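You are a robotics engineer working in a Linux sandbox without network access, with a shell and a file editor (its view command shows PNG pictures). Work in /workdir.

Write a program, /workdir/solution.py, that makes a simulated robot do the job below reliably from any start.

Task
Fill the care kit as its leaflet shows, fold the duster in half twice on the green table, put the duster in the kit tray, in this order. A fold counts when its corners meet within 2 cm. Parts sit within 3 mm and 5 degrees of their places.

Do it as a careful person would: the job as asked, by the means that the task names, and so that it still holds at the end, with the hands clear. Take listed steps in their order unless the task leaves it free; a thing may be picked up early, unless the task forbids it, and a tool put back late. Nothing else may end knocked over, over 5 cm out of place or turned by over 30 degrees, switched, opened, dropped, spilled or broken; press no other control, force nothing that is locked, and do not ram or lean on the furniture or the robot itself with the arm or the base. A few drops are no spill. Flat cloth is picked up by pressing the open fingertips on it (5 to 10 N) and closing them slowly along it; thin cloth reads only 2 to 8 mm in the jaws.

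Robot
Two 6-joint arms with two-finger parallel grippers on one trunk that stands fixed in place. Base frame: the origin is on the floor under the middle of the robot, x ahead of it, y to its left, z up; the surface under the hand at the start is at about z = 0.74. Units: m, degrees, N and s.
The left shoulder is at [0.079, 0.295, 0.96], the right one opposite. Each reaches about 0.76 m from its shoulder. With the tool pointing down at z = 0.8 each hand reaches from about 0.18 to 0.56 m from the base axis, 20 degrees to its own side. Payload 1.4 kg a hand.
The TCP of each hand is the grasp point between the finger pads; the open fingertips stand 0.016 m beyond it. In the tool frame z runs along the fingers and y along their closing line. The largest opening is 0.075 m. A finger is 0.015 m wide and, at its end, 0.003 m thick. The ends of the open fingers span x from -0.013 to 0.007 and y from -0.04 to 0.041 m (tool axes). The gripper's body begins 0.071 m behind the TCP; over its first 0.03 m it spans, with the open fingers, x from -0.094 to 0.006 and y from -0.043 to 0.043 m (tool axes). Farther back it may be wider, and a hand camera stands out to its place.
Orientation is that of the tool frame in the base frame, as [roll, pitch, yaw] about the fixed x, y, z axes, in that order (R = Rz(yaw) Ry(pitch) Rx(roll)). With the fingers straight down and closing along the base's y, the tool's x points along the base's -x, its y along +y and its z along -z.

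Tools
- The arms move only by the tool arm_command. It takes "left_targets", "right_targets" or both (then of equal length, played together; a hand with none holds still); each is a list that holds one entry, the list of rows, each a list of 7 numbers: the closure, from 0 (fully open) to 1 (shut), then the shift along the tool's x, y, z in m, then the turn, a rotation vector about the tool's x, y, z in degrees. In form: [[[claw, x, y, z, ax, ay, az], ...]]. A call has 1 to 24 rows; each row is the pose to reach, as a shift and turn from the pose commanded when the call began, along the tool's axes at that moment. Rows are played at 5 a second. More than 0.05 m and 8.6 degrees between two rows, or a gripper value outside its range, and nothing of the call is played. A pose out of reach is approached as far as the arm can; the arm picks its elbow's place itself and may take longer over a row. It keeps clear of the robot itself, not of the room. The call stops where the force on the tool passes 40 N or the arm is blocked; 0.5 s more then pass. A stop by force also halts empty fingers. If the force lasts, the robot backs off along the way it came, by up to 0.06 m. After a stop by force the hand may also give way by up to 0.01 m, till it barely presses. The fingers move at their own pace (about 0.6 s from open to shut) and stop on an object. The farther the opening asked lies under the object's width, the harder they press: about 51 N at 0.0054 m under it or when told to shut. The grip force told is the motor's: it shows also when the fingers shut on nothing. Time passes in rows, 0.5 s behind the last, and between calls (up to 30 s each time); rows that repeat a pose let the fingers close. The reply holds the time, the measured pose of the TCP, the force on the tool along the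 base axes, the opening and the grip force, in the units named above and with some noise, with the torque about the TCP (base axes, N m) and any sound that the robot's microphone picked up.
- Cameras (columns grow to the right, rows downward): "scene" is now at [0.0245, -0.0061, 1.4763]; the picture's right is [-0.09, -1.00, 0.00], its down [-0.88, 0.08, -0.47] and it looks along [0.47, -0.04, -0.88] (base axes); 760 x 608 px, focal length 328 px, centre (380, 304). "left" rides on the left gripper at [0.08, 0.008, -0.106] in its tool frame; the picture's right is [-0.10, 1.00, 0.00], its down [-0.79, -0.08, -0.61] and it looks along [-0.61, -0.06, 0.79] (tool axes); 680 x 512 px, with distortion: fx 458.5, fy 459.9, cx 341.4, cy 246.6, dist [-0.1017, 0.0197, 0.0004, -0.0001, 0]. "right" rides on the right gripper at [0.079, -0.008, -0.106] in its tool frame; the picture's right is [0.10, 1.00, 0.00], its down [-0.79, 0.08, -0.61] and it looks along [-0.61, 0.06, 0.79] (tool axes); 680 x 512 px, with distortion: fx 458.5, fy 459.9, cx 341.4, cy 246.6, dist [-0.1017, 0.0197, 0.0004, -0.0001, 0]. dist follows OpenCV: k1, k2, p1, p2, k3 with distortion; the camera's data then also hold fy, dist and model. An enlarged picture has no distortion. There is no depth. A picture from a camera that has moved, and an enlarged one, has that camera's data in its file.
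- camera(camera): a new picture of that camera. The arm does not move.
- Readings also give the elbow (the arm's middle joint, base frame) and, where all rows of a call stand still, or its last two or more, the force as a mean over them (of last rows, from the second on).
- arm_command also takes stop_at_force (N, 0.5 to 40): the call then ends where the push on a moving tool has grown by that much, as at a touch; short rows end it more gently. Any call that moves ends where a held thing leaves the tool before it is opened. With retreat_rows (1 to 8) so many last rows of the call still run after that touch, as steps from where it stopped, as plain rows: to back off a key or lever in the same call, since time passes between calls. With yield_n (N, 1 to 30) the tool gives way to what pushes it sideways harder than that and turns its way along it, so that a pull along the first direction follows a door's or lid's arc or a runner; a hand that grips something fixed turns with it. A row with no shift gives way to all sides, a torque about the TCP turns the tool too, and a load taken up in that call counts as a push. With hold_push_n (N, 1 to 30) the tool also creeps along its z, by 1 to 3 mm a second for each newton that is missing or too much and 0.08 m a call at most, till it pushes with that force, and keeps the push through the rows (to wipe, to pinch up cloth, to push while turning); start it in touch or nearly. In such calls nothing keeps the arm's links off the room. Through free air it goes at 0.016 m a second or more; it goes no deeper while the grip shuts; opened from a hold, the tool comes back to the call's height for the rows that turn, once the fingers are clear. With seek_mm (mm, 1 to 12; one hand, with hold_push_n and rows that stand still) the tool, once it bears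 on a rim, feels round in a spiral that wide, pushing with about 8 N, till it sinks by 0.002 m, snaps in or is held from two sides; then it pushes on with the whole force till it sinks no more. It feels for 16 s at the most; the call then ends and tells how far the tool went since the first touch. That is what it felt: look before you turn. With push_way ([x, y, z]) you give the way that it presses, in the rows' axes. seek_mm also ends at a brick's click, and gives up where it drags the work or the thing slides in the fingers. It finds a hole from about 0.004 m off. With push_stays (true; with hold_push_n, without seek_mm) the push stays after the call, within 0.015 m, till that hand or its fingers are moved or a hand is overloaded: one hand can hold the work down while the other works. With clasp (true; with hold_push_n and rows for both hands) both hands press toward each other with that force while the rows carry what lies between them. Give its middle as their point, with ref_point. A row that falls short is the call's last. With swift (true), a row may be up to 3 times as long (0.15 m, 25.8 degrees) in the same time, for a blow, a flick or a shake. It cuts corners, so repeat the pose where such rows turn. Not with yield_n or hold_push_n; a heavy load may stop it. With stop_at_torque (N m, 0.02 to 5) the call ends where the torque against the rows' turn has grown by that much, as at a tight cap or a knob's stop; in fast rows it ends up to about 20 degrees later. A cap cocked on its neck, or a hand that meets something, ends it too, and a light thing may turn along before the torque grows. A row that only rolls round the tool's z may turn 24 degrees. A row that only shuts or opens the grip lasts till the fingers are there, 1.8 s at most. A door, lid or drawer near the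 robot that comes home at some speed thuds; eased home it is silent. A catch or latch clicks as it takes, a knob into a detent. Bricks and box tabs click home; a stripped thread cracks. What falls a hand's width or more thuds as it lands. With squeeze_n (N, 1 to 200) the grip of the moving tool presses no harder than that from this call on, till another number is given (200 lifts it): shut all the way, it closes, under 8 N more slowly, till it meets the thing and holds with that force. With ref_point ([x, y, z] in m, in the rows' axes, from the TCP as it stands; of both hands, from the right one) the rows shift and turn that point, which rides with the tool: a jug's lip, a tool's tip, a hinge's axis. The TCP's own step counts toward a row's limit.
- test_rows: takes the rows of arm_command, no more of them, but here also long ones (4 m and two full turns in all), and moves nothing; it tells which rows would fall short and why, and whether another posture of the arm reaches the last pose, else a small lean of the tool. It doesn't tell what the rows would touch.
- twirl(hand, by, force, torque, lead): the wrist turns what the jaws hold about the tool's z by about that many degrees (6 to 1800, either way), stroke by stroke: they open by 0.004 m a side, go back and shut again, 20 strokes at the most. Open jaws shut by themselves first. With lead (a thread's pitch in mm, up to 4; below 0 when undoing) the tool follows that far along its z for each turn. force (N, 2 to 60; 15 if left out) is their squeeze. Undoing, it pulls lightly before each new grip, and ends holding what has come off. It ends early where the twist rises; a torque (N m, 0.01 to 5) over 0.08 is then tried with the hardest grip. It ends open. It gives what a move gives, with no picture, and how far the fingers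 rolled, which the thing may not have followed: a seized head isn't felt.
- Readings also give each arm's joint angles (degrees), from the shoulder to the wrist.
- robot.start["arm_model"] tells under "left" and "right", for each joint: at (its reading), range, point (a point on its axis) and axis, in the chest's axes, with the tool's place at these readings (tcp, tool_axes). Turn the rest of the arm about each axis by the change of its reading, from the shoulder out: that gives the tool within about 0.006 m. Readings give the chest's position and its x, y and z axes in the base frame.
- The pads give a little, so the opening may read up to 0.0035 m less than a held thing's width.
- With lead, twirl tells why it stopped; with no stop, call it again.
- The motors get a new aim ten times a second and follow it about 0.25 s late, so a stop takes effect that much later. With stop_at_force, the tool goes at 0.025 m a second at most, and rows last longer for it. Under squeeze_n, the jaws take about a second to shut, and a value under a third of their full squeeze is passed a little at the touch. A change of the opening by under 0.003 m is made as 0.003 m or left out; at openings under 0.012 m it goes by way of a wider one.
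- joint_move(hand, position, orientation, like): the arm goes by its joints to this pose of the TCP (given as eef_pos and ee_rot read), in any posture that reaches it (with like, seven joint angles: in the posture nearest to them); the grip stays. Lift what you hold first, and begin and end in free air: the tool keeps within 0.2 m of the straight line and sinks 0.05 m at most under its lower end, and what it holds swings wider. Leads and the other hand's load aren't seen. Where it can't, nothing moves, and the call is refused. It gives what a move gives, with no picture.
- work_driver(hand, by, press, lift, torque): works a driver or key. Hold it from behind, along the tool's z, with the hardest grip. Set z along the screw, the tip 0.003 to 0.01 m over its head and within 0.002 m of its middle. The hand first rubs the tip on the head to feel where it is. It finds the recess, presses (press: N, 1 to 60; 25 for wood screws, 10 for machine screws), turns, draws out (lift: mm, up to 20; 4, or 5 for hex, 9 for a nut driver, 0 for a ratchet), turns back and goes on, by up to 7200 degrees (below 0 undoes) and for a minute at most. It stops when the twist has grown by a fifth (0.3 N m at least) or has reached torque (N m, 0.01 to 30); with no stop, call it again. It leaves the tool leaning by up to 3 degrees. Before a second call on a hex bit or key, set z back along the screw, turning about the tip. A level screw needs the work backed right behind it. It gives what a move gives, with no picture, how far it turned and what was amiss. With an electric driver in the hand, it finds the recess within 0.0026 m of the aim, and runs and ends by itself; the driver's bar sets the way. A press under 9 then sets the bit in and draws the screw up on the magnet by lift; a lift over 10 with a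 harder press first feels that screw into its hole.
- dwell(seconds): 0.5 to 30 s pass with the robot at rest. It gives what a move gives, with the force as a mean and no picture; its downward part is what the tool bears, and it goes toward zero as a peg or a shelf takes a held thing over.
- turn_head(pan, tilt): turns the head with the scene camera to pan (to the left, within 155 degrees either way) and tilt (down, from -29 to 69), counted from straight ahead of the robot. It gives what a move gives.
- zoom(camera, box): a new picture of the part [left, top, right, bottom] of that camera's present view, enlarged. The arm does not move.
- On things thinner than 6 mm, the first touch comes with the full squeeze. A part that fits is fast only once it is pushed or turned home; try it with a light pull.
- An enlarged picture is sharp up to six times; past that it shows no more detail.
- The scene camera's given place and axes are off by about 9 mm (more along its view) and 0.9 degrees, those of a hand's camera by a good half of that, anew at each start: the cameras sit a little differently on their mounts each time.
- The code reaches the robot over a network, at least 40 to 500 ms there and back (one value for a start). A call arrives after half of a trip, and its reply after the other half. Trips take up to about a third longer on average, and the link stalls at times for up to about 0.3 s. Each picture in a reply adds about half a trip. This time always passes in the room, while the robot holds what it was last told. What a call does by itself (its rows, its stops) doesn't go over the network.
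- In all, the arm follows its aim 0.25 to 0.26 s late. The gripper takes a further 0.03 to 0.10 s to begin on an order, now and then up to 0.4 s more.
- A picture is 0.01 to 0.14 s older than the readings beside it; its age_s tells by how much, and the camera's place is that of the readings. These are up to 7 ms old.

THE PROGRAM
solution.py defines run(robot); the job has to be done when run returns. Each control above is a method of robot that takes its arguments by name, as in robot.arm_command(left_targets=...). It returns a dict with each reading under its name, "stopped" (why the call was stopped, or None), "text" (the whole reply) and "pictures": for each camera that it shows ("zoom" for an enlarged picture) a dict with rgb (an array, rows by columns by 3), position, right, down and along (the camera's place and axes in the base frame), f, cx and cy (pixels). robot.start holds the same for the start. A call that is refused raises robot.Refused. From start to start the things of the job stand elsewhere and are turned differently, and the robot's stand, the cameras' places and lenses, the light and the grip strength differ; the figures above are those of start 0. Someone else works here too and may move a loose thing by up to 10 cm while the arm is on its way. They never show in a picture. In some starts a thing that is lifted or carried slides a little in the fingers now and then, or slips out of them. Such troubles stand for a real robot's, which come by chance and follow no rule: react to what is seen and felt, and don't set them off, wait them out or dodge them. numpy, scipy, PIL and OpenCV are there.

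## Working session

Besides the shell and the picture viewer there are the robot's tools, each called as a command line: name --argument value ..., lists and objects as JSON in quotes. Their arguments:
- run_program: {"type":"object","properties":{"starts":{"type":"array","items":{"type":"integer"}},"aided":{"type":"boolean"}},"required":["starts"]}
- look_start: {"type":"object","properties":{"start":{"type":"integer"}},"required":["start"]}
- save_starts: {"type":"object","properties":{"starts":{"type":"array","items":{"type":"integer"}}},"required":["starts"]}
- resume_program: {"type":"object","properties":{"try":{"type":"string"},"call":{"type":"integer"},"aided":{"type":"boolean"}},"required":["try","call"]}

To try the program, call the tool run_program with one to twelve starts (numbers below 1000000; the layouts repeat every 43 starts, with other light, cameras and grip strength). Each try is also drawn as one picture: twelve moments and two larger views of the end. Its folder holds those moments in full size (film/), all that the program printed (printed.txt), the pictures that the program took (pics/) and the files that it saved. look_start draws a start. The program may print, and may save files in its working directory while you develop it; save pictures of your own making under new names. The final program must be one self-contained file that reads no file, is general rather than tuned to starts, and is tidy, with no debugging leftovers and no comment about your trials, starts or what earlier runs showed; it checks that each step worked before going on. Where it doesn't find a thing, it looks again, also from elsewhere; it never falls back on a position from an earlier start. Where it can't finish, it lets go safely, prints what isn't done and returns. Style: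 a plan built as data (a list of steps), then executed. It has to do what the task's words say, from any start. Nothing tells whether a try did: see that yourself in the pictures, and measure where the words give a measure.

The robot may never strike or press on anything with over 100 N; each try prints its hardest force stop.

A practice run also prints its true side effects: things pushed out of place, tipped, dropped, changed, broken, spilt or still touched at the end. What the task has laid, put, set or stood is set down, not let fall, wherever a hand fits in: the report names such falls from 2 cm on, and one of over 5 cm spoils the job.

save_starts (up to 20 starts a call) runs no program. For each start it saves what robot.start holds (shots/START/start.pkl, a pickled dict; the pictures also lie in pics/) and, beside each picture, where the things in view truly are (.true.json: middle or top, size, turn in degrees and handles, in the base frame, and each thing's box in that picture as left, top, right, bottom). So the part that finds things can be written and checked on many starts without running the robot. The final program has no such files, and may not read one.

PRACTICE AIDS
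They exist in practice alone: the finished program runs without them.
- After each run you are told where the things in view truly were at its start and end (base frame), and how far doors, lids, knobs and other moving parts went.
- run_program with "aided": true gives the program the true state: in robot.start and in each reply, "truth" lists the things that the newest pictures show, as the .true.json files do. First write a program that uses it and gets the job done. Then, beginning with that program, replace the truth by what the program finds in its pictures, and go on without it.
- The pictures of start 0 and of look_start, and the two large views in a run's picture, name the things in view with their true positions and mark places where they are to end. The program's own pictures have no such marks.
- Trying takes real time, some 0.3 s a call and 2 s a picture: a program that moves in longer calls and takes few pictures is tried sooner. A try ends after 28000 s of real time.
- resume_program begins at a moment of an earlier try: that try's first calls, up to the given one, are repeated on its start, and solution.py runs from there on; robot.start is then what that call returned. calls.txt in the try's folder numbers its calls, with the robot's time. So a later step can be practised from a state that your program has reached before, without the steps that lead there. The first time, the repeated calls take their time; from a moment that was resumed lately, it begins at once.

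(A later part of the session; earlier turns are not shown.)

```bash
cd /workdir && cat dev/devx.py dev/ya.py dev/yb.py dev/y1.py
```

```text
import pickle, time
np.set_printoptions(precision=3,suppress=True,linewidth=170)
LAY={0: [0.423, 0.032, 0.535, -0.02], 1: [0.499, -0.004, 0.585, -0.07], 2: [0.413, 0.119, 0.535, 0.08], 3: [0.499, 0.02, 0.585, -0.02], 4: [0.439, 0.134, 0.535, 0.08], 5: [0.474, 0.029, 0.585, -0.02], 6: [0.479, 0.073, 0.585, 0.03], 7: [0.445, -0.034, 0.535, -0.07], 8: [0.434, 0.024, 0.535, -0.02], 9: [0.51, 0.149, 0.585, 0.08], 10: [0.489, 0.084, 0.585, 0.03], 11: [0.488, -0.079, 0.585, -0.12], 12: [0.475, -0.006, 0.585, -0.07], 13: [0.467, 0.133, 0.585, 0.08], 14: [0.537, 0.109, 0.635, 0.03], 15: [0.488, 0.064, 0.585, 0.03], 16: [0.4, 0.08, 0.485, 0.03], 17: [0.524, 0.063, 0.635, 0.03], 18: [0.504, 0.03, 0.585, -0.02], 19: [0.426, -0.011, 0.535, -0.07], 20: [0.42, 0.011, 0.535, -0.02], 21: [0.408, 0.133, 0.535, 0.08], 22: [0.378, 0.077, 0.485, 0.03], 23: [0.506, -0.032, 0.585, -0.07], 24: [0.457, 0.019, 0.585, -0.02], 25: [0.465, 0.018, 0.585, -0.02], 26: [0.427, -0.013, 0.535, -0.07], 27: [0.459, -0.087, 0.585, -0.12], 28: [0.435, 0.049, 0.535, -0.02], 29: [0.549, 0.019, 0.635, -0.02], 30: [0.452, 0.068, 0.535, 0.03], 31: [0.47, -0.03, 0.585, -0.07], 32: [0.539, 0.084, 0.635, 0.03], 33: [0.536, -0.031, 0.635, -0.07], 34: [0.5, 0.069, 0.585, 0.03], 35: [0.533, 0.014, 0.635, -0.02], 36: [0.497, 0.062, 0.585, 0.03], 37: [0.484, 0.116, 0.585, 0.03], 38: [0.487, 0.066, 0.585, 0.03], 39: [0.503, 0.123, 0.585, 0.08], 40: [0.422, -0.031, 0.535, -0.07], 41: [0.469, 0.074, 0.585, 0.03], 42: [0.528, 0.115, 0.635, 0.08]}
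def layout(robot):
    T=robot.start['truth']; k=[t for t in T if t['name']=='duster'][0]['centre'][:2]+[t for t in T if t['name']=='green table'][0]['top'][:2]
    return min(LAY,key=lambda s:norm(np.subtract(LAY[s],k)))
def to_map(c,P):
    t=c.true_table; return (np.array(P,float)-[t[0],t[1],0])@about_z(np.degrees(c.table[2])).T+[c.table[0],c.table[1],0]
def setup(robot,arms=(0,1)):
    c=Cell(robot); c.true_table=[t for t in robot.start['truth'] if t['name']=='green table'][0]['top']
    c.survey_table(); c.survey_duster()
    for i in arms: c.calibrate(c.arms[i])
    return c
def shot(c,at,w=0.25):
    half=np.array([1,.8])*w*1000*c.head.pixels_per_mm(at); m=c.head.project(at)
    return c.robot.zoom(camera='scene',box=[int(v) for v in np.r_[m-half,m+half]])['truth']
def cloth(c,tag,at=None,w=.25):
    T=shot(c,c.rim[0].mean(0) if at is None else at,w); t=[t for t in T if t['name']=='duster'][0]; C=to_map(c,t['own_corners'])
    open('tags.txt','a').write(f"{tag.replace(' ','_')} {c.robot.pics}\n")
    print(tag,(C*1e3-[0,0,740]).round().astype(int).tolist(),'top',t['top_z'],'open',t['lies_open']); return C
def mm(v): return (np.asarray(v)*1e3).round(1).tolist()
import builtins, traceback
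_log=open('log.txt','w')
def print(*a): builtins.print(*a,file=_log,flush=True)
class Proxy:
    def __init__(s,r): s.r=r; s.start=r.start; s.Refused=r.Refused; s.f=open('replies.txt','w'); s.n=0; s.pics=0
    def __getattr__(s,name):
        def call(**k):
            r=getattr(s.r,name)(**k); s.n+=1; s.pics+=name in('camera','zoom')
            s.f.write(f"#{s.n} {name} { {a:(len(b[0]) if 'targets' in a else b) for a,b in k.items()} }\n")
            if name not in('camera','zoom'): s.f.write(r['text']+'\n')
            s.f.flush(); return r
        return call
def run(robot):
    t0=time.time()
    try: experiment(Proxy(robot))
    except Exception: print(traceback.format_exc()[-600:])
    print('real',round(time.time()-t0))
def dump(c,name):
    c.call('dwell',seconds=.5); print('DUMP',name,c.robot.n)
    slim=lambda v:{k:x for k,x in v.__dict__.items() if k not in('rgb','smooth','tones')}
    pickle.dump(dict(arms=[(a.bias,a.doubt,a.opening) for a in c.arms],head=slim(c.head),rest={k:v for k,v in c.__dict__.items() if k not in('robot','left','right','arms','head')}),open(name+'.pkl','wb'))
def restore(robot,path):
    S=pickle.load(open(path,'rb')); c=Cell(robot); c.__dict__.update(S['rest']); c.head=object.__new__(View); c.head.__dict__.update(S['head'])
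    for a,(b,d,o) in zip(c.arms,S['arms']): a.bias,a.doubt,a.opening=b,d,o
    return c
def next_job():
    import json; Q=json.load(open('/workdir/dev/queue.json')); json.dump(Q[1:],open('/workdir/dev/queue.json','w')); print('JOB',Q[0]); return Q[0]
def cached(robot,s,run='033',name='fold2'):
    c=restore(robot,f'/workdir/runs/{run}_start{s}/{name}.pkl'); c.left.opening=c.right.opening=WIDEST
    c.park(c.left); c.park(c.right); c.call('turn_head',pan=0,tilt=HEAD_TILT); return c
import os
TIP=np.array([.005,0,.016]); XX=np.array([1.,0,0]); Y=np.array([0,1.,0])
def dirv(b): return about_z(b)[:,0]
def spread(C): return mm(max(norm(p-q) for p in C for q in C))
def ready(robot):
    s=layout(robot); path=f'/workdir/dev/cal/{s}.pkl'
    if os.path.exists(path):
        c=restore(robot,path); c.left.opening=c.right.opening=WIDEST; c.park(c.left); c.park(c.right); c.call('turn_head',pan=0,tilt=HEAD_TILT)
        c.rim=(np.array([[*LAY[s][:2],.74]]),None)
    else:
        c=setup(robot); dump(c,path[:-4])
    c.x0=c.table[0]-.308; return c,s
def pairs(tag,C): print(' ',tag,'SPREAD',spread(C),'far T-B',mm(C[2]-C[1])[:2],'held T-B',mm(C[3]-C[0])[:2],'held-far',mm((C[0]+C[3]-C[1]-C[2])/2)[:2])
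CAM=box_points((.068,-.028,-.137),(.108,.028,-.097),.02); BODY=box_points((-.094,-.066,-.101),(.006,.066,-.071),.02); WR=box_points((-.075,-.035,-.2),(-.01,.035,-.1),.03)
def room(a,p):
    pts=p.outward(np.vstack([CAM,BODY,WR])); return min(a.leeway(p),np.maximum(pts[:,0]-.165,pts[:,2]-.84).min()+.002,pts[:,2].min()-.735)
def facing(c,m,u,half,lean,tilt,spare=.012):
    """u points left; tilt>0: tips point outward."""
    best=None
    for t in sorted(np.arange(tilt-48,tilt+49,3.),key=lambda t:abs(t-tilt)):
        if abs(t)>45: continue
        T=turned(-u*np.radians(t)); P={a:placing(TIP,m+u*half*a.side,T@attitude(bearing(-u*a.side),lean)) for a in c.arms}
        r=min(room(a,p) for a,p in P.items())
        if best is None or r>best[0]: best=r,t,P
        if r>spare: break
    c.info.append((round(best[1]),round(best[0]*1e3))); return best[2]
def level(c,m,u,half,lean):
    P={}
    for a in c.arms:
        opts=[(l,t,placing(TIP,m+u*half*a.side,attitude(bearing(-u*a.side)+t*a.side,l))) for _,l,t in sorted((l-lean+1.3*abs(t),l,t) for l in range(lean,35,3) for t in range(-20,36,5))]
        l,t,P[a]=next((o for o in opts if room(a,o[2])>.012),None) or max(opts,key=lambda o:room(a,o[2])); c.info.append(('L',l,t))
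    return P
def follow(c,W,**k): return c.move({a:[P[a] for P in W] for a in W[0]},limp=True,**k)
def down(c,arms): return np.mean([a.reading.axes.T@-UP for a in arms],0).tolist()
def gather(c,poses,w,force,out=0.,u=Y,step=0.,inward=XX):
    """step: how much higher the finger on the `inward` side stands."""
    arms=list(poses); c.grip(arms,w); tip=lambda x:np.arcsin(step/max(x,.02)); ax=np.cross(inward,UP)
    poses={a:p.turned_about(p.outward(TIP),turned(ax*tip(w))).shifted(UP*step/2) for a,p in poses.items()}
    for a,p in poses.items(): c.travel(a,p.shifted(-p.axes[:,2]*.04),height=.84)
    low={a:p.shifted(UP*.007) for a,p in poses.items()}
    c.move({a:[p] for a,p in low.items()},step=.01); c.settle(low)
    n=min(14,int(w/.0032)); ws=[w]*8+list(np.linspace(w,0,n+1)[1:])+[0]*2
    c.play({a:[(a.reading.turned_about(a.reading.outward(TIP),turned(ax*(tip(x)-tip(w)))).shifted(u*a.side*out*min(1,i/8)),x) for i,x in enumerate(ws)] for a in arms},limp=True,hold_push_n=force,push_way=down(c,arms))
    print(' shut',[mm(a.pose.outward(TIP)-p.outward(TIP)) for a,p in poses.items()],[a.width for a in arms],c.stopped and c.stopped[:60]); return {a:a.pose.outward(TIP) for a in arms}
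def note(c,tag): open('tags.txt','a').write(f"{tag} {c.robot.pics}\n")
def peek(c,a,tag,box=(170,90,510,345)): c.from_hand(a,box); note(c,tag)
def clear(c,arms):
    if len(arms)>1:
        d=unit(flat(c.left.pose.at-c.right.pose.at))
        c.move({a:[a.drawn_in(a.pose.shifted(UP*.03+d*a.side*.03+[0,.05*a.side,0]))] for a in arms})
    for a in sorted(arms,key=lambda a:a.pose.at[0]): c.park(a)
def let_go(c,arms,way,w=.022):
    c.grip(arms,w,4,limp=True)
    c.move({a:[a.drawn_in(a.pose.shifted(-a.pose.axes[:,2]*d+way*e)) for d,e in((.012,.003),(.05,.006))] for a in arms},step=.008,limp=True)
def fold1(c,inset=.025,lean=16,pull=.004,drag=.04,tilt=30,z=.008):
    c.survey_duster(); K=duster_corners(c.rim); C=cloth(c,'start'); c.info=[]
    u=unit(flat(K[0]+K[3]-K[1]-K[2])); M=at_height(K.mean(0),TABLE_Z); half=norm(K[0]+K[3]-K[1]-K[2])/4-inset
    end=np.array([np.clip(.35,c.x0+.05,c.x0+.13),max(0,c.table[1]+.045),TABLE_Z+z]); top=end+XX*(.17+drag)+UP*(.175-z)
    P=level(c,M,u,half,lean); gather(c,P,.037,6); half+=pull; assert min(a.width for a in c.arms)>.001
    W=[{a:p.shifted(UP*.03) for a,p in P.items()},facing(c,(M+UP*.175)*.7+top*.3,u,half,lean,0),facing(c,top,Y,half,lean,12)]; follow(c,W,step=.02)
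    W=[facing(c,m,Y,half,lean,t) for m,t in (((top+end+XX*.02)/2-UP*drag*.2,tilt*.6),(end+XX*.02+UP*.006,tilt),(end,tilt))]; follow(c,W,step=.012)
    print(' plan',c.info); let_go(c,c.arms,-XX); clear(c,c.arms)
    C=cloth(c,'fold1',end+XX*.08); print('GAPS',mm(C[3]-C[0])[:2],mm(C[2]-C[1])[:2])
def rect(c):
    c.survey_duster(); K=duster_corners(c.rim)
    if norm(K[0]-K[1])<norm(K[1]-K[2]): K=np.roll(K,1,0)
    return at_height(K.mean(0),TABLE_Z),unit(flat(K[1]+K[2]-K[0]-K[3])),K
def spin(c,offset=-15,r=.10,force=3,stretch=.002,rows=22,gy=.0):
    M,u,K=rect(c); u=u*np.sign(-u[1]); h=bearing(u); G=np.array([np.clip(.43,c.x0+.18,c.x0+.225),max(0.,c.table[1]+gy),TABLE_Z])
    def at(k): return {a:M+(G-M)*[min(1,1.5*k),np.clip(2*k-1,0,1),0]-a.side*dirv(h*(1-k)+offset)*(r+stretch*k) for a in c.arms}
    def path(k):
        P={}
        for a,p in at(k).items():
            head=.45*a.heading_to(p)-.55*90*a.side
            P[a]=next((q for q in (placing(TIP,p,attitude(head-(head-a.heading_to(p))*max(0,l-34)/14,l)) for l in range(22,45)) if a.reaches(q,.015)),placing(TIP,p,attitude(a.heading_to(p),44)))
        return P
    P=path(0); c.grip(c.arms,0)
    print(' spinplan',[[(round(a.leeway(p)*1e3),round(np.degrees(np.arccos(-p.axes[2,2])))) for a,p in path(k).items()] for k in(0,.5,1)])
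    for a,p in P.items(): c.travel(a,p.shifted(UP*.03),height=.84)
    c.move({a:[p.shifted(UP*.006)] for a,p in P.items()},step=.01); pw=down(c,c.arms)
    c.grip(list(P),0,7,hold_push_n=force,push_way=pw); dz={a:(a.pose.outward(TIP)-P[a].outward(TIP))[2] for a in P}
    W=[path(k) for k in np.linspace(0,1,rows+1)[1:]]; W+=W[-1:]*2
    c.play({a:[(a.aim(w[a].shifted(UP*dz[a])),0) for w in W] for a in P},limp=True,hold_push_n=force,push_way=pw)
    print(' spun',c.stopped,mm(list(dz.values())),[mm(a.pose.outward(TIP)-W[-1][a].outward(TIP)) for a in P])
    c.move({a:[a.pose.shifted(UP*.04)] for a in P},step=.01); clear(c,list(P))
    C=cloth(c,'turned',G); print('GAPS',mm(C[3]-C[0])[:2],mm(C[2]-C[1])[:2],'angle',round(bearing(C[1]+C[2]-C[0]-C[3])),'len',mm(norm(C[1]-C[0]))); return C
def near_end(c):
    c.survey_duster(); K=duster_corners(c.rim); K=K[np.argsort(K[:,0])]; near=K[:2][np.argsort(K[:2,1])]; far=K[2:][np.argsort(K[2:,1])]
    n=unit(flat(far.mean(0)-near.mean(0))); return at_height(near[0],TABLE_Z),at_height(near[1],TABLE_Z),n,np.cross(UP,n)
def flip(c,C,a0=-.002,w=.039,force=12,ia=.013,ic=.022,lean=28,pull=.003,tilt=-25,grip=.042,zl=.012,zs=.014,wo=.05,static=1,out=.004,side=.005,step=.0015):
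    R,Lf=c.right,c.left; Cl,O,n,u=near_end(c); d=a0+w/2; c.info=[]
    ats={R:Cl+n*(d-.002)+u*ic,Lf:O+n*(d-.003)-u*ia}; M=(ats[R]+ats[Lf])/2; half=norm(ats[R]-ats[Lf])/2; v=unit(ats[Lf]-ats[R])
    got=gather(c,level(c,M,v,half,lean),w,force,out,u,step,n); half+=pull; peek(c,Lf,'jaws')
    D=cloth(c,'pinched',M+n*.1,.22); print(' gath',mm((D-C)@n)); M=at_height((got[R]+got[Lf])/2,TABLE_Z); assert min(a.width for a in c.arms)>.001
    F=max(c.x0+.195,.43); B=np.array([F-.178,M[1],TABLE_Z+.17])
    follow(c,[facing(c,M+UP*.025,u,half,lean,5),facing(c,(M+B)/2+UP*.01,u,half,lean,15),facing(c,B,Y,half,lean,15)],step=.015)
    D=cloth(c,'dragged',B+[.18,0,-.17],.18); pairs('dragged',D)
    far=at_height(D[[1,2]].mean(0),TABLE_Z); n=unit(flat(far-B)-Y*(half+side)); u=np.cross(UP,n); E=far-u*(half+side)-n*grip; mid=E-n*.03; print(' F',mm(F),mm(far[:2]),'dir',round(bearing(n)))
    P=lambda x,z,t:facing(c,E+n*x+UP*z,u,half,lean,t)
    Q=P(0,zl,tilt); t=c.info[-1][0]; follow(c,[P(-.12,.135,5),P(-.075,.075,tilt*.7),P(-.04,.03,tilt),P(-.015,zl+.004,tilt),Q],step=.012); c.settle(Q,.002,1)
    D=cloth(c,'laid',mid,.14); pairs('laid',D); print(' far moved',mm(D[[1,2]].mean(0)-far)[:2]); peek(c,Lf,'h1')
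    cl=n*np.cos(np.radians(t))+UP*np.sin(np.radians(t)); sh=-cl*wo/2*static+UP*(abs(cl[2])*wo/2*(1-abs(static)))
    c.play({a:[(a.aim(p.shifted(sh*k)),wo*k) for k in (.15,.3,.5,.75,1,1,1)] for a,p in Q.items()},limp=True); pairs('open',cloth(c,'open',mid,.14)); peek(c,Lf,'h2')
    x=sh@n-wo/2*cl@n
    def low(x,t):
        P(x+wo/2,zs,t); t=c.info.pop()[0]; return P(x+wo/2*np.cos(np.radians(t)),zs+wo/2*abs(np.sin(np.radians(t))),t)
    follow(c,[low(x+.004,0),low(.01,10),low(.04,15)],step=.008); peek(c,Lf,'h3')
    c.move({a:[a.drawn_in(a.pose.shifted(UP*.04))] for a in c.arms},step=.02,limp=True); print(' plan',c.info)
    clear(c,c.arms); C=cloth(c,'fold2',mid,.14); pairs('END',C); print(' far moved',mm(C[[1,2]].mean(0)-far)[:2]); return C
def ends(rim,M,u,band=.022):
    d=rim[0]-M; near=abs(d@np.cross(UP,u))<band; t=d@u
    return t[near&(t<0)].max(),t[near&(t>0)].min()
def stow(c,C,w=.05,force=10,frac=.55,a0=-.008,tilt=30,step=.005):
    R=c.right; c.survey_duster(); K=duster_corners(c.rim); mid=at_height(K.mean(0),TABLE_Z); e=unit(flat(K[2]-K[1])); u=np.cross(UP,e)
    E=at_height(K[1]+(K[2]-K[1])*frac,TABLE_Z); t0,t1=ends(c.rim,E+u*.08,u); E=E+u*(.08+t0)
    def pose(p,h,t=0):
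        Q=[placing(TIP,p,turned(dirv(h)*np.radians(t))@attitude(h,l)) for l in range(0,45,3)]; return next((q for q in Q if R.reaches(q,.015)),Q[-1])
    h=bearing(e); got=gather(c,{R:pose(E+u*(a0+w/2),h)},w,force,step=step,inward=u)[R]; D=cloth(c,'gripped',mid,.14); print(' moved',mm((D-C)@u)); peek(c,R,'edge')
    tray=np.array([c.table[0]-.146,c.table[1]-.266,.745]); L=.13; end=tray+[(frac-.5)*.16,-.065,.010]; H=.766+.175; top=at_height(end+Y*(L+.025),H)
    W=[pose(at_height(got+u*.01,.78),h),pose(at_height(got+u*.06,.85),h),pose(at_height(got+u*.09,H),h),pose(top,0)]
    V=[pose(at_height(top,.745+L+.015),0,5),pose(at_height(end+Y*(L*.5+.012),.745+L*.5),0,tilt*.6),pose(end+Y*.015+UP*.006,0,tilt),pose(end,0,tilt)]
    print(' room',[round(R.leeway(p)*1e3) for p in W+V]); c.move({R:W},step=.012,limp=True); c.call('dwell',seconds=.5); D=cloth(c,'hang',tray+Y*.08+UP*.1,.18); print(' hang',mm(D-D.mean(0)))
    c.move({R:V},step=.008,limp=True); pairs('put',cloth(c,'put',tray,.16))
    let_go(c,[R],-Y,.03); c.park(R); C=cloth(c,'final',tray,.16); pairs('TRAY',C)
CLAMP=np.array([-.003,0,.016])
def edge_axes(d,theta,cam):
    z=d*np.sin(np.radians(theta))-UP*np.cos(np.radians(theta)); x=np.cross(UP,d); x=x*np.sign(x@cam); return np.stack([x,np.cross(z,x),z],1)
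def iron(c,m,n,u,half,lean=28,force=3,wo=.075,static=1.,rows=14):
    P=level(c,m,u,half,lean); c.grip(c.arms,0)
    c.move({a:[a.pose.raised_to(.775),p.shifted(UP*.035),p.shifted(UP*.011)] for a,p in P.items()},step=.012); c.settle({a:p.shifted(UP*.011) for a,p in P.items()},.002,1)
    ws=[0]*7+list(np.linspace(0,wo,rows+1)[1:])+[wo]*2
    c.play({a:[(a.reading.shifted(n*x/2*static),x) for x in ws] for a in c.arms},limp=True,hold_push_n=force,push_way=down(c,c.arms))
    print(' ironed',[mm(a.pose.outward(TIP)-p.outward(TIP)) for a,p in P.items()],c.stopped); peek(c,c.left,'ir',(100,40,580,400))
    c.move({a:[a.drawn_in(a.pose.shifted(UP*.04))] for a in c.arms},step=.01,limp=True)
def gather(c,poses,w,force,out=0.,u=Y,step={},inward=XX):
    arms=list(poses); c.grip(arms,w); tip=lambda a,x:np.arcsin(step.get(a,0)/max(x,.02)); ax=np.cross(inward,UP)
    poses={a:p.turned_about(p.outward(TIP),turned(ax*tip(a,w))).shifted(UP*step.get(a,0)/2) for a,p in poses.items()}
    for a,p in poses.items(): c.travel(a,p.shifted(-p.axes[:,2]*.04),height=.84)
    low={a:p.shifted(UP*.007) for a,p in poses.items()}
    c.move({a:[p] for a,p in low.items()},step=.01); c.settle(low)
    n=min(14,int(w/.0032)); ws=[w]*8+list(np.linspace(w,0,n+1)[1:])+[0]*2
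    c.play({a:[(a.reading.turned_about(a.reading.outward(TIP),turned(ax*(tip(a,x)-tip(a,w)))).shifted(u*a.side*out*min(1,i/8)),x) for i,x in enumerate(ws)] for a in arms},limp=True,hold_push_n=force,push_way=down(c,arms))
    print(' shut',[mm(a.pose.outward(TIP)-p.outward(TIP)) for a,p in poses.items()],[a.width for a in arms],c.stopped and c.stopped[:60]); return {a:a.pose.outward(TIP) for a in arms}
def pin(c,a,at,lean=32,force=3,far=False):
    c.grip([a],0); Q=next((q for q in (placing(TIP,at,attitude(-90*a.side+t*a.side,lean)) for t in range(0,60,10)) if a.reaches(q,.012)))
    if far: c.travel(a,Q.shifted(UP*.03),height=.84)
    c.move({a:[Q.shifted(UP*.03),Q.shifted(UP*.011)]},step=.012,limp=True); c.grip([a],0,7,hold_push_n=force,push_way=down(c,[a]),limp=True)
def lift(c,a,by): c.move({a:[a.drawn_in(a.pose.shifted(np.array(by)))]},step=.01,limp=True)
def flip(c,C,a0=-.004,w=.041,force=12,ia=.013,ic=.022,lean=28,pull=0,tilt=-25,grip=.036,zl=.012,out=.008,side=.016,wo=.03,fwd=.008,st=.0005,back=.025,wide=.004,**I):
    R,Lf=c.right,c.left; Cl,O,n,u=near_end(c); d=a0+w/2; c.info=[]
    ats={R:Cl+n*(d-.002)+u*ic,Lf:O+n*(d-.003)-u*ia}; M=(ats[R]+ats[Lf])/2; half=norm(ats[R]-ats[Lf])/2; v=unit(ats[Lf]-ats[R])
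    got=gather(c,level(c,M,v,half,lean),w,force,out,u,{Lf:st},n); half=norm(got[R]-got[Lf])/2+pull; peek(c,Lf,'jaws')
    D=cloth(c,'pinched',M+n*.1,.22); print(' gath',mm((D-C)@n),'half',mm(half),'corner-tip',mm((D[[0,3]]-got[Lf])@u)); M=at_height((got[R]+got[Lf])/2,TABLE_Z); assert .001<min(a.width for a in c.arms)<.01
    F=max(c.x0+.2,.46); B=np.array([F-.178,M[1],TABLE_Z+.17])
    follow(c,[facing(c,M+UP*.025,u,half,lean,5),facing(c,(M+B)/2+UP*.01,u,half,lean,15),facing(c,B,Y,half,lean,15)],step=.015)
    D=cloth(c,'dragged',B+[.18,0,-.17],.18); pairs('dragged',D)
    far=at_height(D[[1,2]].mean(0),TABLE_Z); n=unit(flat(far-B)-Y*(half+side)); u=np.cross(UP,n); E=far-u*(half+side)-n*grip; mid=E-n*.03; print(' F',mm(F),mm(far[:2]),'dir',round(bearing(n)))
    P=lambda x,z,t:facing(c,E+n*x+UP*z,u,half,lean,t)
    def st(tag): D=cloth(c,'_'+tag,mid,.14); pairs(tag,D); print('      far moved',mm(D[[1,2]].mean(0)-far)[:2],'z',mm(D[[0,3],2]-.74))
    Q=P(0,zl,tilt); follow(c,[P(-.12,.135,5),P(-.075,.075,tilt*.7),P(-.04,.03,tilt),P(-.015,zl+.004,tilt),Q],step=.012); c.settle(Q,.002,1)
    st('laid'); c.grip(c.arms,wo,6,limp=True); c.move({a:[a.drawn_in(a.pose.shifted(UP*.035+n*fwd))] for a in c.arms},step=.008,limp=True); st('open')
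    iron(c,E-n*back,n,u,half+wide,**I); print(' plan',c.info); clear(c,c.arms); st('END'); return cloth(c,'fold2',mid,.14)
def stow(c,C,theta=45,w=.05,reach=.028,gap=0.,extra=.015,frac=.5,tl=40,need=.12):
    R,Lf=c.right,c.left
    def edge():
        c.survey_duster(); K=duster_corners(c.rim); mid=at_height(K.mean(0),TABLE_Z); e=unit(flat(K[2]+K[3]-K[1]-K[0])); u=np.cross(UP,e)
        E=mid+e*(frac-.5)*.16; t0,t1=ends(c.rim,E,u); return mid,e,u,E+u*t0
    mid,e,u,E=edge(); more=c.table[1]-.148+need-E[1]
    if more>.005:
        pin(c,Lf,E+u*.125,30,far=True); n=int(more/.005)+1
        c.play({Lf:[(Lf.reading.shifted(Y*(more+.004)*min(1,k/n)),0) for k in range(1,n+3)]},limp=True,hold_push_n=3,push_way=down(c,[Lf])); lift(c,Lf,UP*.04); c.park(Lf)
        D=cloth(c,'slid',mid+Y*more,.14); pairs('slid',D); print('  by',mm(more),mm((D-C).mean(0))[:2]); C=D; mid,e,u,E=edge()
    pin(c,Lf,E+u*.115,35,far=True)
    c.grip([R],w); th=np.radians(theta); A=edge_axes(u,theta,-XX)
    P=placing(CLAMP,at_height(E+u*(reach+w/2*np.cos(th)),TABLE_Z+gap+(w/2+.0035)*np.sin(th)),A); out=P.shifted(-u*(reach+.012))
    c.travel(R,out.shifted(UP*.035),height=.84); c.move({R:[out.shifted(UP*.003)]},step=.02); c.settle({R:out},tries=2)
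    c.move({R:[P,P]},step=.006); print(' in',mm(R.pose.at-P.at),c.stopped and c.stopped[:40],round(room(R,out)*1e3),'wall',mm(E[1]-c.table[1]+.148)); peek(c,R,'s1',(130,60,550,376))
    G=placing(CLAMP,at_height(E+u*(reach+.002),TABLE_Z+.006),A); c.play({R:[(R.aim(P.toward(G,k)),w*(1-k)) for k in np.linspace(0,1,9)[1:]]+[(R.aim(G),0)]*2},limp=True)
    lift(c,Lf,UP*.04+Y*.02); c.park(Lf)
    D=cloth(c,'scooped',mid,.14); print(' w',R.width,'moved',mm((D-C).mean(0))[:2]); pairs('scooped',D); peek(c,R,'s2',(130,60,550,376))
    tray=np.array([c.table[0]-.146,c.table[1]-.266,.745]); here=G.outward(CLAMP); L=.16-reach; end=tray+[(frac-.5)*.16,-.078+reach,.008]; H=.766+L+.025
    def pose(p,t):
        Q=[placing(CLAMP,p,turned(Y*np.radians(-l))@edge_axes(Y,k,-XX)) for _,k,l in sorted((k-t+2*l,k,l) for k in range(int(t),61,4) for l in range(0,31,5))]
        return next((q for q in Q if R.reaches(q,.012)),Q[0])
    top=at_height(end+Y*(L+extra),H)
    W=[pose(at_height(here+Y*.012,.785),40),pose(at_height(here+Y*.035,.84),25),pose(at_height(here+Y*.04,H),10),pose(top,10)]
    V=[pose(at_height(top,.745+L+.004),10),pose(at_height(end+Y*(L*.5+.012),.745+L*.5),25),pose(end+Y*.015+UP*.006,tl-2),pose(end,tl)]
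    print(' room',[(round(room(R,p)*1e3),round(np.degrees(np.arcsin(p.axes[1,2]))),round(np.degrees(np.arcsin(p.axes[0,2])))) for p in W+V]); c.move({R:W},step=.012,limp=True); c.call('dwell',seconds=.5); D=cloth(c,'hang',tray+Y*.08+UP*.1,.18); print('  air',mm(D-D.mean(0)))
    c.move({R:V},step=.008,limp=True); pairs('put',cloth(c,'put',tray,.16))
    cl=R.pose.axes[:,1]*np.sign(R.pose.axes[2,1]); P=R.pose.shifted(cl*.03*.35)
    c.play({R:[(R.aim(R.pose.toward(P,k)),.03*k) for k in(.33,.66,1,1)]},limp=True)
    c.move({R:[P.shifted(-Y*d+UP*e) for d,e in((.018,.003),(.036,.016),(.045,.05))]},step=.006,limp=True)
    c.park(R); C=cloth(c,'final',tray,.16); pairs('TRAY',C); print(' at',mm(C.mean(0)-tray))
def experiment(robot):
    c,s=ready(robot); fold1(c); C=spin(c)
    J,K={0:(dict(),dict()),10:(dict(wo=.05),dict(theta=38,need=0)),14:(dict(back=.035),dict()),28:(dict(tilt=-10,fwd=.02),dict(extra=0)),29:(dict(pull=-.003),dict(frac=.6)),8:(dict(zl=.02),dict(theta=40,need=0,extra=.03))}[s]; print('VAR',J,K)
    C=flip(c,C,**J); stow(c,C,**K)
```

```bash
cd /workdir && cat src/c_view.py src/d_things.py src/g_cell.py; cat dev/lib.py; cat dev/t31.py; cat mk.sh v.sh; cat dev/pick.py
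```

```text
# ---------------------------------------------------------------- pictures

class View:
    """A picture and its camera. The columns of `axes` are right, down and along.

    `tones` holds log brightness and the log ratios of red and of blue to green, less the colour cast.
    """

    def __init__(self, picture, cast=(0.0, 0.0)):
        self.rgb = np.asarray(picture["rgb"], np.float32)
        self.eye = np.array(picture["position"], float)
        self.axes = Rotation.from_matrix(np.array([picture[k] for k in ("right", "down", "along")]).T).as_matrix()
        self.focal = np.array([picture["f"], picture.get("fy", picture["f"])])
        self.centre = np.array([picture["cx"], picture["cy"]]) - 0.5
        self.lens = np.array(picture.get("dist", (0.0, 0.0)), float)[:2]
        self.size = np.array(self.rgb.shape[1::-1])
        self.smooth = cv2.GaussianBlur(self.rgb, (0, 0), 0.9)
        red, green, blue = np.log(cv2.GaussianBlur(self.rgb, (0, 0), 1.2) + 8).transpose(2, 0, 1)
        self.tones = np.dstack([green, red - green - cast[0], blue - green - cast[1]]).astype(np.float32)

    def placed(self, eye, axes):
        view = object.__new__(View)
        view.__dict__.update(self.__dict__, eye=eye, axes=axes)
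        return view

    def nudged(self, x):
        """The same picture, its camera shifted and turned along its own axes."""
        return self.placed(self.eye + self.axes @ x[:3], self.axes @ turned(x[3:6]))

    def bend(self, n):
        r2 = np.minimum((n * n).sum(-1, keepdims=True), 2.0)
        return 1 + self.lens[0] * r2 + self.lens[1] * r2 * r2

    def project(self, points):
        v = (np.asarray(points) - self.eye) @ self.axes
        n = v[..., :2] / np.maximum(v[..., 2:], 1e-3)
        return n * self.bend(n) * self.focal + self.centre

    def ray(self, pixels):
        n = seen = (np.asarray(pixels, float) - self.centre) / self.focal
        for _ in range(6):
            n = seen / self.bend(n)
        return np.concatenate([n, np.ones_like(n[..., :1])], -1) @ self.axes.T

    def on_plane(self, pixels, z):
        ray = self.ray(pixels)
        return self.eye + ray * (z - self.eye[2]) / np.minimum(ray[..., 2:], -1e-3)

    def shows(self, pixels, margin=2):
        return ((pixels >= margin) & (pixels < self.size - 1 - margin)).all(-1)

    def pixels_per_mm(self, point):
        return self.focal[0] * 1e-3 / ((point - self.eye) @ self.axes[:, 2])

    def normals(self, points, tangents):
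        """Where edge points appear, and the direction across the edge there."""
        pixels = self.project(points)
        along = unit(self.project(points + tangents * 1e-4) - pixels)
        return pixels, np.stack([-along[:, 1], along[:, 0]], 1)


def sample(image, pixels):
    """The image's values at a two-dimensional array of pixels."""
    pixels = np.clip(pixels, -1, 4000).astype(np.float32)
    parts = [cv2.remap(image, pixels[i:i + 30000], None, cv2.INTER_LINEAR, borderMode=cv2.BORDER_REPLICATE)
             for i in range(0, len(pixels), 30000)]
    return np.concatenate(parts).reshape(*pixels.shape[:2], -1)


def largest_patch(mask):
    count, labels, stats, _ = cv2.connectedComponentsWithStats(mask.astype(np.uint8))
    return labels == 1 + stats[1:, cv2.CC_STAT_AREA].argmax() if count > 1 else np.zeros(mask.shape, bool)


def border(mask):
    """The pixels round a mask's largest patch, in order."""
    contours = cv2.findContours(mask.astype(np.uint8), cv2.RETR_EXTERNAL, cv2.CHAIN_APPROX_NONE)[0]
    return max(contours, key=cv2.contourArea)[:, 0].astype(float) if contours else np.zeros((0, 2))


Edges = namedtuple("Edges", "index pixels normals")


def find_edges(view, points, tangents, reach, image=None, free=None):
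    """For each point of a model edge, the strongest edge in the picture within `reach` pixels across it."""
    image = view.smooth if image is None else image
    pixels, normals = view.normals(points, tangents)
    offsets = np.arange(-reach - 0.5, reach + 0.6, 0.5)
    profile = sample(image, pixels[:, None] + normals[:, None] * offsets[:, None])
    slope = norm(profile[:, 2:] - profile[:, :-2])
    peak = np.clip(slope.argmax(1), 1, slope.shape[1] - 2)
    before, top, after = (slope[np.arange(len(peak)), peak + k] for k in (-1, 0, 1))
    offset = offsets[peak + 1] + 0.25 * (before - after) / np.minimum(before - 2 * top + after, -1e-6)
    good = (top >= before) & (top >= after) & (top > 1.5) & view.shows(pixels, reach + 1)
    if free is not None:
        good &= sample(free, pixels[:, None])[:, 0, 0] > 0.5
    return Edges(np.flatnonzero(good), (pixels + normals * offset[:, None])[good], normals[good])


def misfit(view, points, edges):
    """How many pixels the model's points lie off the edges found for them."""
    return ((view.project(points[edges.index]) - edges.pixels) * edges.normals).sum(1)


def best_shift(view, points, tangents, reach, image=None, free=None):
    """The shift in pixels that lays a model's edges best on the picture's."""
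    image = view.smooth if image is None else image
    pixels, normals = view.normals(points, tangents)
    step = max(1.5, reach / 25)
    image = cv2.GaussianBlur(image, (0, 0), step / 1.5)
    steps = np.arange(-reach, reach + 0.1, step)
    shifts = np.stack(np.meshgrid(steps, steps), -1).reshape(-1, 1, 2)
    at = pixels + shifts
    across = norm(sample(image, at + normals * step) - sample(image, at - normals * step))
    along = norm(sample(image, at + normals[:, ::-1] * (step, -step)) - sample(image, at - normals[:, ::-1] * (step, -step)))
    worth = (across - along) / (across + along + 12) * view.shows(at)
    if free is not None:
        worth *= sample(free, at)[..., 0]
    return shifts[worth.sum(1).argmax(), 0]


# ---------------------------------------------------------------- table and duster

TABLE_SIZE = np.array([0.616, 0.897])
TABLE_TONE = np.array([-0.12, -0.12])
DUSTER_SIDE = 0.323
DUSTER_Z = TABLE_Z + 0.001


def colour_cast(view):
    """The camera's colour cast, judged by the green table top."""
    pixels = np.stack(np.meshgrid(*(np.arange(0, n, 4) for n in view.size)), -1)
    level, red, blue = view.tones[::4, ::4].transpose(2, 0, 1)
    spot = view.on_plane(pixels, TABLE_Z)
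    table = ((np.abs(spot[..., 0] - 0.53) < 0.3) & (np.abs(spot[..., 1]) < 0.55) & (level > 4.2)
             & (np.abs(red + blue + 0.26) < 0.09) & (np.abs(red - blue - 0.03) < 0.25))
    if table.sum() < 50:
        return np.zeros(2)
    return np.array([np.median(red[table]), np.median(blue[table])]) - TABLE_TONE


def greenness(view):
    """About 1 on the green table, lit or in shadow, and 0 on everything else."""
    red, blue = view.tones[..., 1], view.tones[..., 2]
    return np.clip((-red - blue - 0.09) / 0.1, 0, 1) * np.clip((0.22 - red + blue) / 0.1, 0, 1)


def yellowness(view):
    """About 1 on the yellow duster and 0 on the table, the tray and the robot."""
    red, blue = view.tones[..., 1], view.tones[..., 2]
    return np.clip((-blue - 0.27) / 0.14, 0, 1) * np.clip((-red - blue - 0.27) / 0.1, 0, 1)


def table_corners(place):
    signs = np.array([[-1, 1], [-1, -1], [1, -1], [1, 1]])
    corners = np.c_[signs * TABLE_SIZE / 2, np.zeros(4)] @ about_z(np.degrees(place[2])).T
    return corners + (place[0], place[1], TABLE_Z)


def table_edges(place, near_side=True):
    c = table_corners(place)
    return joined([segment(c[i], c[(i + 1) % 4], 80) for i in range(0 if near_side else 1, 4)])


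def find_table(view):
    """The table's middle and turn, roughly, or None."""
    cell, best = 0.005, (0.25, None)
    inner, outer = (np.round((TABLE_SIZE + grown) / cell / 2).astype(int) * 2 for grown in (0.0, 0.06))
    band = np.pad(np.pad(np.zeros(inner - 12), 6, constant_values=1), 6, constant_values=-1).astype(np.float32)
    grid = np.stack(np.meshgrid(np.arange(-0.1, 1.3, cell), np.arange(-0.9, 0.9, cell), [TABLE_Z], indexing="ij"), -1)[:, :, 0]
    for turn in range(-20, 21, 2):
        spots = grid @ about_z(turn).T
        score = cv2.matchTemplate(sample(greenness(view), view.project(spots))[..., 0], band, cv2.TM_CCORR)
        score /= (band > 0).sum()
        if score.max() > best[0]:
            row, column = np.array(np.unravel_index(score.argmax(), score.shape)) + outer // 2
            best = score.max(), np.r_[spots[row, column, :2], np.radians(turn)]
    return best[1]


def fit_table(wide, close, place):
    """Lays the table's rim on its pictures. Returns the table's place and the scene camera's mounting error.

    The robot's stand may hide the near side, so that side counts only at the end, and only where it agrees.
    """
    mean = np.r_[np.zeros(6), place]
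    sigma = np.r_[0.005, 0.005, 0.009, [0.009] * 3, 0.1, 0.1, 0.1]
    x, green = mean, {id(view): greenness(view) for view in [wide] + close}
    for views, reach, near_side in (([wide], 9, False), ([wide], 4, False), (close, 6, False), (close, 3, False),
                                    (close, 5, True), (close, 3, True)):
        points, tangents = table_edges(x[6:], near_side)
        seen = []
        for view in views:
            edges = find_edges(view.nudged(x), points, tangents, reach, green[id(view)] * 100)
            sides = edges.pixels[:, None] + edges.normals[:, None] * np.array([-7, -4, 4, 7])[:, None]
            across = sample(green[id(view)], sides)[..., 0] if len(sides) else np.zeros((0, 4))
            clean = (across[:, :2].min(1) > 0.7) & (across[:, 2:].max(1) < 0.4)
            seen.append((view, Edges(*(part[clean] for part in edges))))

        def residuals(x):
            points = table_edges(x[6:], near_side)[0]
            return np.concatenate([misfit(view.nudged(x), points, edges) for view, edges in seen])

        x = solve(residuals, x, mean, sigma, reach / 3)[0]
    return x[6:], x[:6], int((np.abs(residuals(x)) < 1).sum())


def duster_rim(view, z=DUSTER_Z):
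    """The duster's outline on the table, anticlockwise with a point every 4 mm, or None."""
    mask = cv2.morphologyEx((yellowness(view) > 0.5).astype(np.uint8), cv2.MORPH_OPEN, np.ones((3, 3)))
    pixels = border(mask)
    if len(pixels) < 100:
        return None
    points = ndimage.gaussian_filter1d(view.on_plane(pixels, z), 2, axis=0, mode="wrap")
    way = np.r_[0, np.cumsum(norm(np.diff(points, axis=0)))]
    points = np.stack([np.interp(np.arange(0, way[-1], 0.004), way, c) for c in points.T], 1)
    tangents = unit(np.roll(points, -1, 0) - np.roll(points, 1, 0))
    edges = find_edges(view, points, tangents, 3)
    points[edges.index] = view.on_plane(edges.pixels, z)
    return points, tangents



def duster_corners(rim):
    """The four corners on an outline: near left, near right, far right, far left."""
    points = rim[0]
    turn = (cv2.minAreaRect((points[:, :2] * 1000).astype(np.float32))[2] + 45) % 90 - 45
    corners = []
    for way in (135, 225, 315, 45):
        tip = (points @ about_z(turn + way)[:, 0]).argmax()
        sides = [points[(tip + sign * np.arange(2, 7)) % len(points), :2] for sign in (-1, 1)]
        normals = np.array([np.linalg.svd(side - side.mean(0))[2][1] for side in sides])
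        offsets = [normal @ (side.mean(0) - points[tip, :2]) for normal, side in zip(normals, sides)]
        step = np.linalg.lstsq(normals, offsets, rcond=0.3)[0]
        corners.append(points[tip] + np.r_[step, 0.0] * (norm(step) < 0.006))
    return np.array(corners)


def fingertip_pixels(view, expected):
    """Where the two dark fingertips end in a picture that has the duster behind them, or None."""
    level, tips = view.smooth.max(2), []
    for column, row in expected.astype(int):
        left, top = max(column - 110, 0), max(row - 110, 0)
        window = level[top:row + 130, left:column + 110]
        dark, light = np.percentile(window, 3), np.median(window[:40])
        rows, columns = np.nonzero(largest_patch(window < (2 * dark + light) / 3))
        if light < 1.7 * dark or len(rows) < 500 or rows.min() < 5:
            return None
        tips.append([left + columns[rows <= rows.min() + 4].mean(), top + rows.min() - 1.0])
    return np.array(tips)


def contrast(view):
    """The picture as colour more than brightness, so that shadows count for little."""
    return view.tones * np.float32([25, 150, 150])


def fit_edges(view, prior, edges, free, least=40):
    """The nudge that lays known edges on a picture and its covariance, or None if too few of them match."""
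    colours = contrast(view)
    wander = view.focal[0] * np.sqrt(np.trace(prior[3:, 3:]) + np.trace(prior[:3, :3]) / 0.3 ** 2)
    x = np.zeros(6)
    if wander > 15:
        shift = best_shift(view, *edges, min(3 * wander, 90), colours, free)
        x[3:5] = shift[::-1] * (1, -1) / view.focal
    for reach in [r for r in (20, 13, 9) if r < 2 * wander] + [6, 4, 3]:
        found = find_edges(view.nudged(x), *edges, reach, colours if reach > 4 else None, free)
        x, spread = solve(lambda x: misfit(view.nudged(x), edges[0], found), x, np.zeros(6), prior, reach / 3)
    matching = (np.abs(misfit(view.nudged(x), edges[0], found)) < 1.2).sum()
    if matching < max(least, 0.6 * len(found.index)):
        return None
    return x, np.linalg.inv((np.linalg.inv(spread) + 7 * np.linalg.inv(prior)) / 8)


# ---------------------------------------------------------------- the workplace

HEAD_TILT = 54
# Where each hand looks at the duster from: ahead and outward of its middle, height, turn and lean.
SIGHTS = ((-0.10, 0.04, 0.97, 0, 0), (-0.03, 0.0, 0.93, 35, 10), (-0.14, 0.10, 0.89, 0, 28), (0.03, 0.10, 0.90, -30, 20),
          (0.08, 0.03, 0.88, 0, 30), (-0.06, -0.10, 0.88, 0, 14), (-0.10, 0.02, 0.88, -35, 4))


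class Cell(Body):
    """The robot with what it knows of its table."""

    def __init__(self, robot):
        super().__init__(robot)
        self.head = self.table = self.rim = None
        self.mount, self.casts = np.zeros(6), {}

    def from_head(self, at=None, half_width=0.28):
        """A picture from the head, whole or enlarged about a point."""
        box = None
        if at is not None:
            half = np.array([1.0, 0.8]) * half_width * 1000 * self.head.pixels_per_mm(at)
            middle = np.clip(self.head.project(at), half, self.head.size - half)
            box = np.r_[middle - half, middle + half]
        return View(self.picture("scene", box), self.casts["scene"]).nudged(self.mount)

    def from_hand(self, arm, box=None):
        """A picture from a hand, in the place that its readings give."""
        return View(self.picture(arm.name, box), self.casts.get(arm.name, (0.0, 0.0)))

    def survey_table(self):
        for arm in self.arms:
            self.park(arm)
        for pan, tilt in ((0, HEAD_TILT), (0, HEAD_TILT + 8), (10, HEAD_TILT), (-10, HEAD_TILT)):
            self.call("turn_head", pan=pan, tilt=tilt)
            picture = self.picture("scene")
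            self.casts["scene"] = colour_cast(View(picture))
            self.head, self.mount = View(picture, self.casts["scene"]), np.zeros(6)
            place = find_table(self.head)
            if place is None:
                continue
            close = [self.from_head(at_height(place, TABLE_Z) + (x, y, 0)) for x in (-0.16, 0.16) for y in (0.25, -0.25)]
            self.table, self.mount, matching = fit_table(self.head, close, place)
            if matching > 120:
                self.head = self.head.nudged(self.mount)
                return
        raise Trouble("the green table was not found")

    def survey_duster(self):
        rim = duster_rim(self.from_head())
        if rim is None:
            raise Trouble("the duster was not found")
        self.rim = duster_rim(self.from_head(rim[0].mean(0), 0.27))

    def landmarks(self):
        points, tangents = table_edges(self.table)
        open_side = (points[:, 0] < self.table[0]) | (points[:, 1] > self.table[1] + 0.2)
        return joined([self.rim, (points[open_side], tangents[open_side])])

    def sight(self, arm):
        """A picture from a hand, from which its arm learns where it truly is. None if nothing known is in it."""
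        return arm.learn(self.from_hand(arm),
                         lambda view, prior: fit_edges(view, prior, self.landmarks(), arm.free_of_hand(view)))

    def find_fingertips(self, arm):
        middle = self.rim[0].mean(0)
        for height, back in ((0.88, 0.08), (0.91, 0.1), (0.86, 0.04)):
            self.travel(arm, leaning(arm, np.zeros(3), at_height(middle - back * unit(flat(middle - arm.base)), height)))
            view = self.from_hand(arm, (150, 66, 530, 352))
            pixels = fingertip_pixels(view, view.project(arm.reading.outward(TIP_CORNERS)))
            if pixels is not None:
                return arm.learn_tips(view, pixels)
        raise Trouble(f"the {arm.name} fingertips could not be made out")

    def calibrate(self, arm):
        self.grip([arm], WIDEST)
        self.find_fingertips(arm)
        middle, seen = flat(self.rim[0].mean(0)), 0
        for ahead, outward, height, turn, lean in SIGHTS:
            pose = leaning(arm, np.zeros(3), middle + (ahead, outward * arm.side, height), turn * arm.side, lean)
            if pose is not None:
                self.travel(arm, pose)
                seen += self.sight(arm) is not None
        self.park(arm)
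        if seen < 4:
            raise Trouble(f"the {arm.name} hand's camera did not recognise the table")

import glob, json, pickle, sys, os, time
for f in sorted(glob.glob('/workdir/src/*.py')): exec(compile(open(f).read(),f,'exec'))
np.set_printoptions(precision=4,suppress=True,linewidth=170)
sys.path.insert(0,'/workdir/dev')
from mont import montage
def load(f,cast=(0,0)):
    p=json.load(open(f[:-4]+'.json')); p['rgb']=cv2.imread(f)[:,:,::-1].copy(); return View(p,cast)
def rundir(s,run): return f'/workdir/runs/{run}_start{s}/'
def files(s,run): return sorted(glob.glob(rundir(s,run)+'pics/*.png'))[3:]
def truth0(s):
    return json.load(open(f'/workdir/shots/{s%43}/pics/000_scene.true.json'))['things']
def draw(view,P=None,col=(255,0,0),im=None,px=None):
    if im is None: im=np.ascontiguousarray(view.rgb[:,:,::-1].astype(np.uint8))
    for u in (view.project(P) if px is None else px):
        if abs(u).max()<5000: cv2.circle(im,tuple(np.round(u).astype(int)),1,col,-1)
    return im
SURV=[(s,'010') for s in [1,2,5,11,13,16,20,27,31,36,39,42]]+[(s,'011') for s in [3,7,14,22,25,37]]

def scene_views(s,run,n=5):
    F=files(s,run)[:n]; cast=colour_cast(load(F[0])); return [load(f,cast) for f in F]
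def gray(m): return cv2.cvtColor((m*255).astype(np.uint8),8)
exec(open('/workdir/dev/lib.py').read())
for f in 'defg': exec(open(f'/workdir/dev/x{f}.py').read())
class R: start=pickle.load(open('shots/0/start.pkl','rb'))
c=Cell(R)
for a in c.arms: a.aim=lambda p:p
for mode,tau in(('F',15),('N',0),('D',30),('D',40)):
  s=-1 if mode=='F' else 1
  for y in (0,.05,.1,.16):
    up,down=s_track(); out=[]; X=.52 if s<0 else .33
    for x,z,k in [(-.02,.015,0)]+up+down:
        P=s_poses(c,mode,tau,52,np.array([X+x*s,y,.74+z]),.06,k); e=[]
        for a,p in P.items():
            A=edge_axes(about_z(tau*a.side)@(-Y*a.side),52,XX if mode=='D' else -XX); e.append(round(np.degrees(np.arcsin(-(p.axes@A.T@XX*s)[2]))))
        out.append(f"{min(round(1e3*room(c,a,p)) for a,p in P.items())}:{e[0]}/{e[1]}")
    print(mode,tau,y,*out)
#!/bin/sh
cd /workdir; cat src/*.py dev/devx.py "$@" > solution.py; python3 -m py_compile solution.py
#!/bin/sh
# v.sh run from-pattern drop-pattern
for d in /workdir/runs/$1_start*; do echo "== ${d##*start}"; sed -n "/$2/,\$p" $d/log.txt | grep -v "^real\|^DUMP${3:+\\|$3}" | cut -c1-200; grep -h "out of reach\|stopped in" $d/replies.txt | grep -v "left the tool" | cut -c1-130 | head -3; done; date
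import sys,re,os
# pick.py RUN "starts" tags...  -> montage of the head zooms logged with these tags (+N: Nth picture after)
run,starts=sys.argv[1],sys.argv[2].split(); out=[]
for s in starts:
    d=f'/workdir/runs/{run}_start{s}'; idx=dict(l.split()[:2] for l in open(d+'/tags.txt')) if os.path.exists(d+'/tags.txt') else {}
    P=sorted(f for f in os.listdir(d+'/pics') if f.endswith('.png'))
    for t in sys.argv[4:]:
        m=re.match(r'(.*?)([+-]\d+)?$',t); n=idx.get(m[1])
        if n is None: out.append(f'{d}/pics/000_scene.png'); continue
        k=int(n)+2; out.append(f'{d}/pics/'+P[min(len(P)-1,k+int(m[2] or 0))])
os.system(f'python3 /workdir/dev/mont.py {len(sys.argv)-4} {sys.argv[3]} '+' '.join(out))
```

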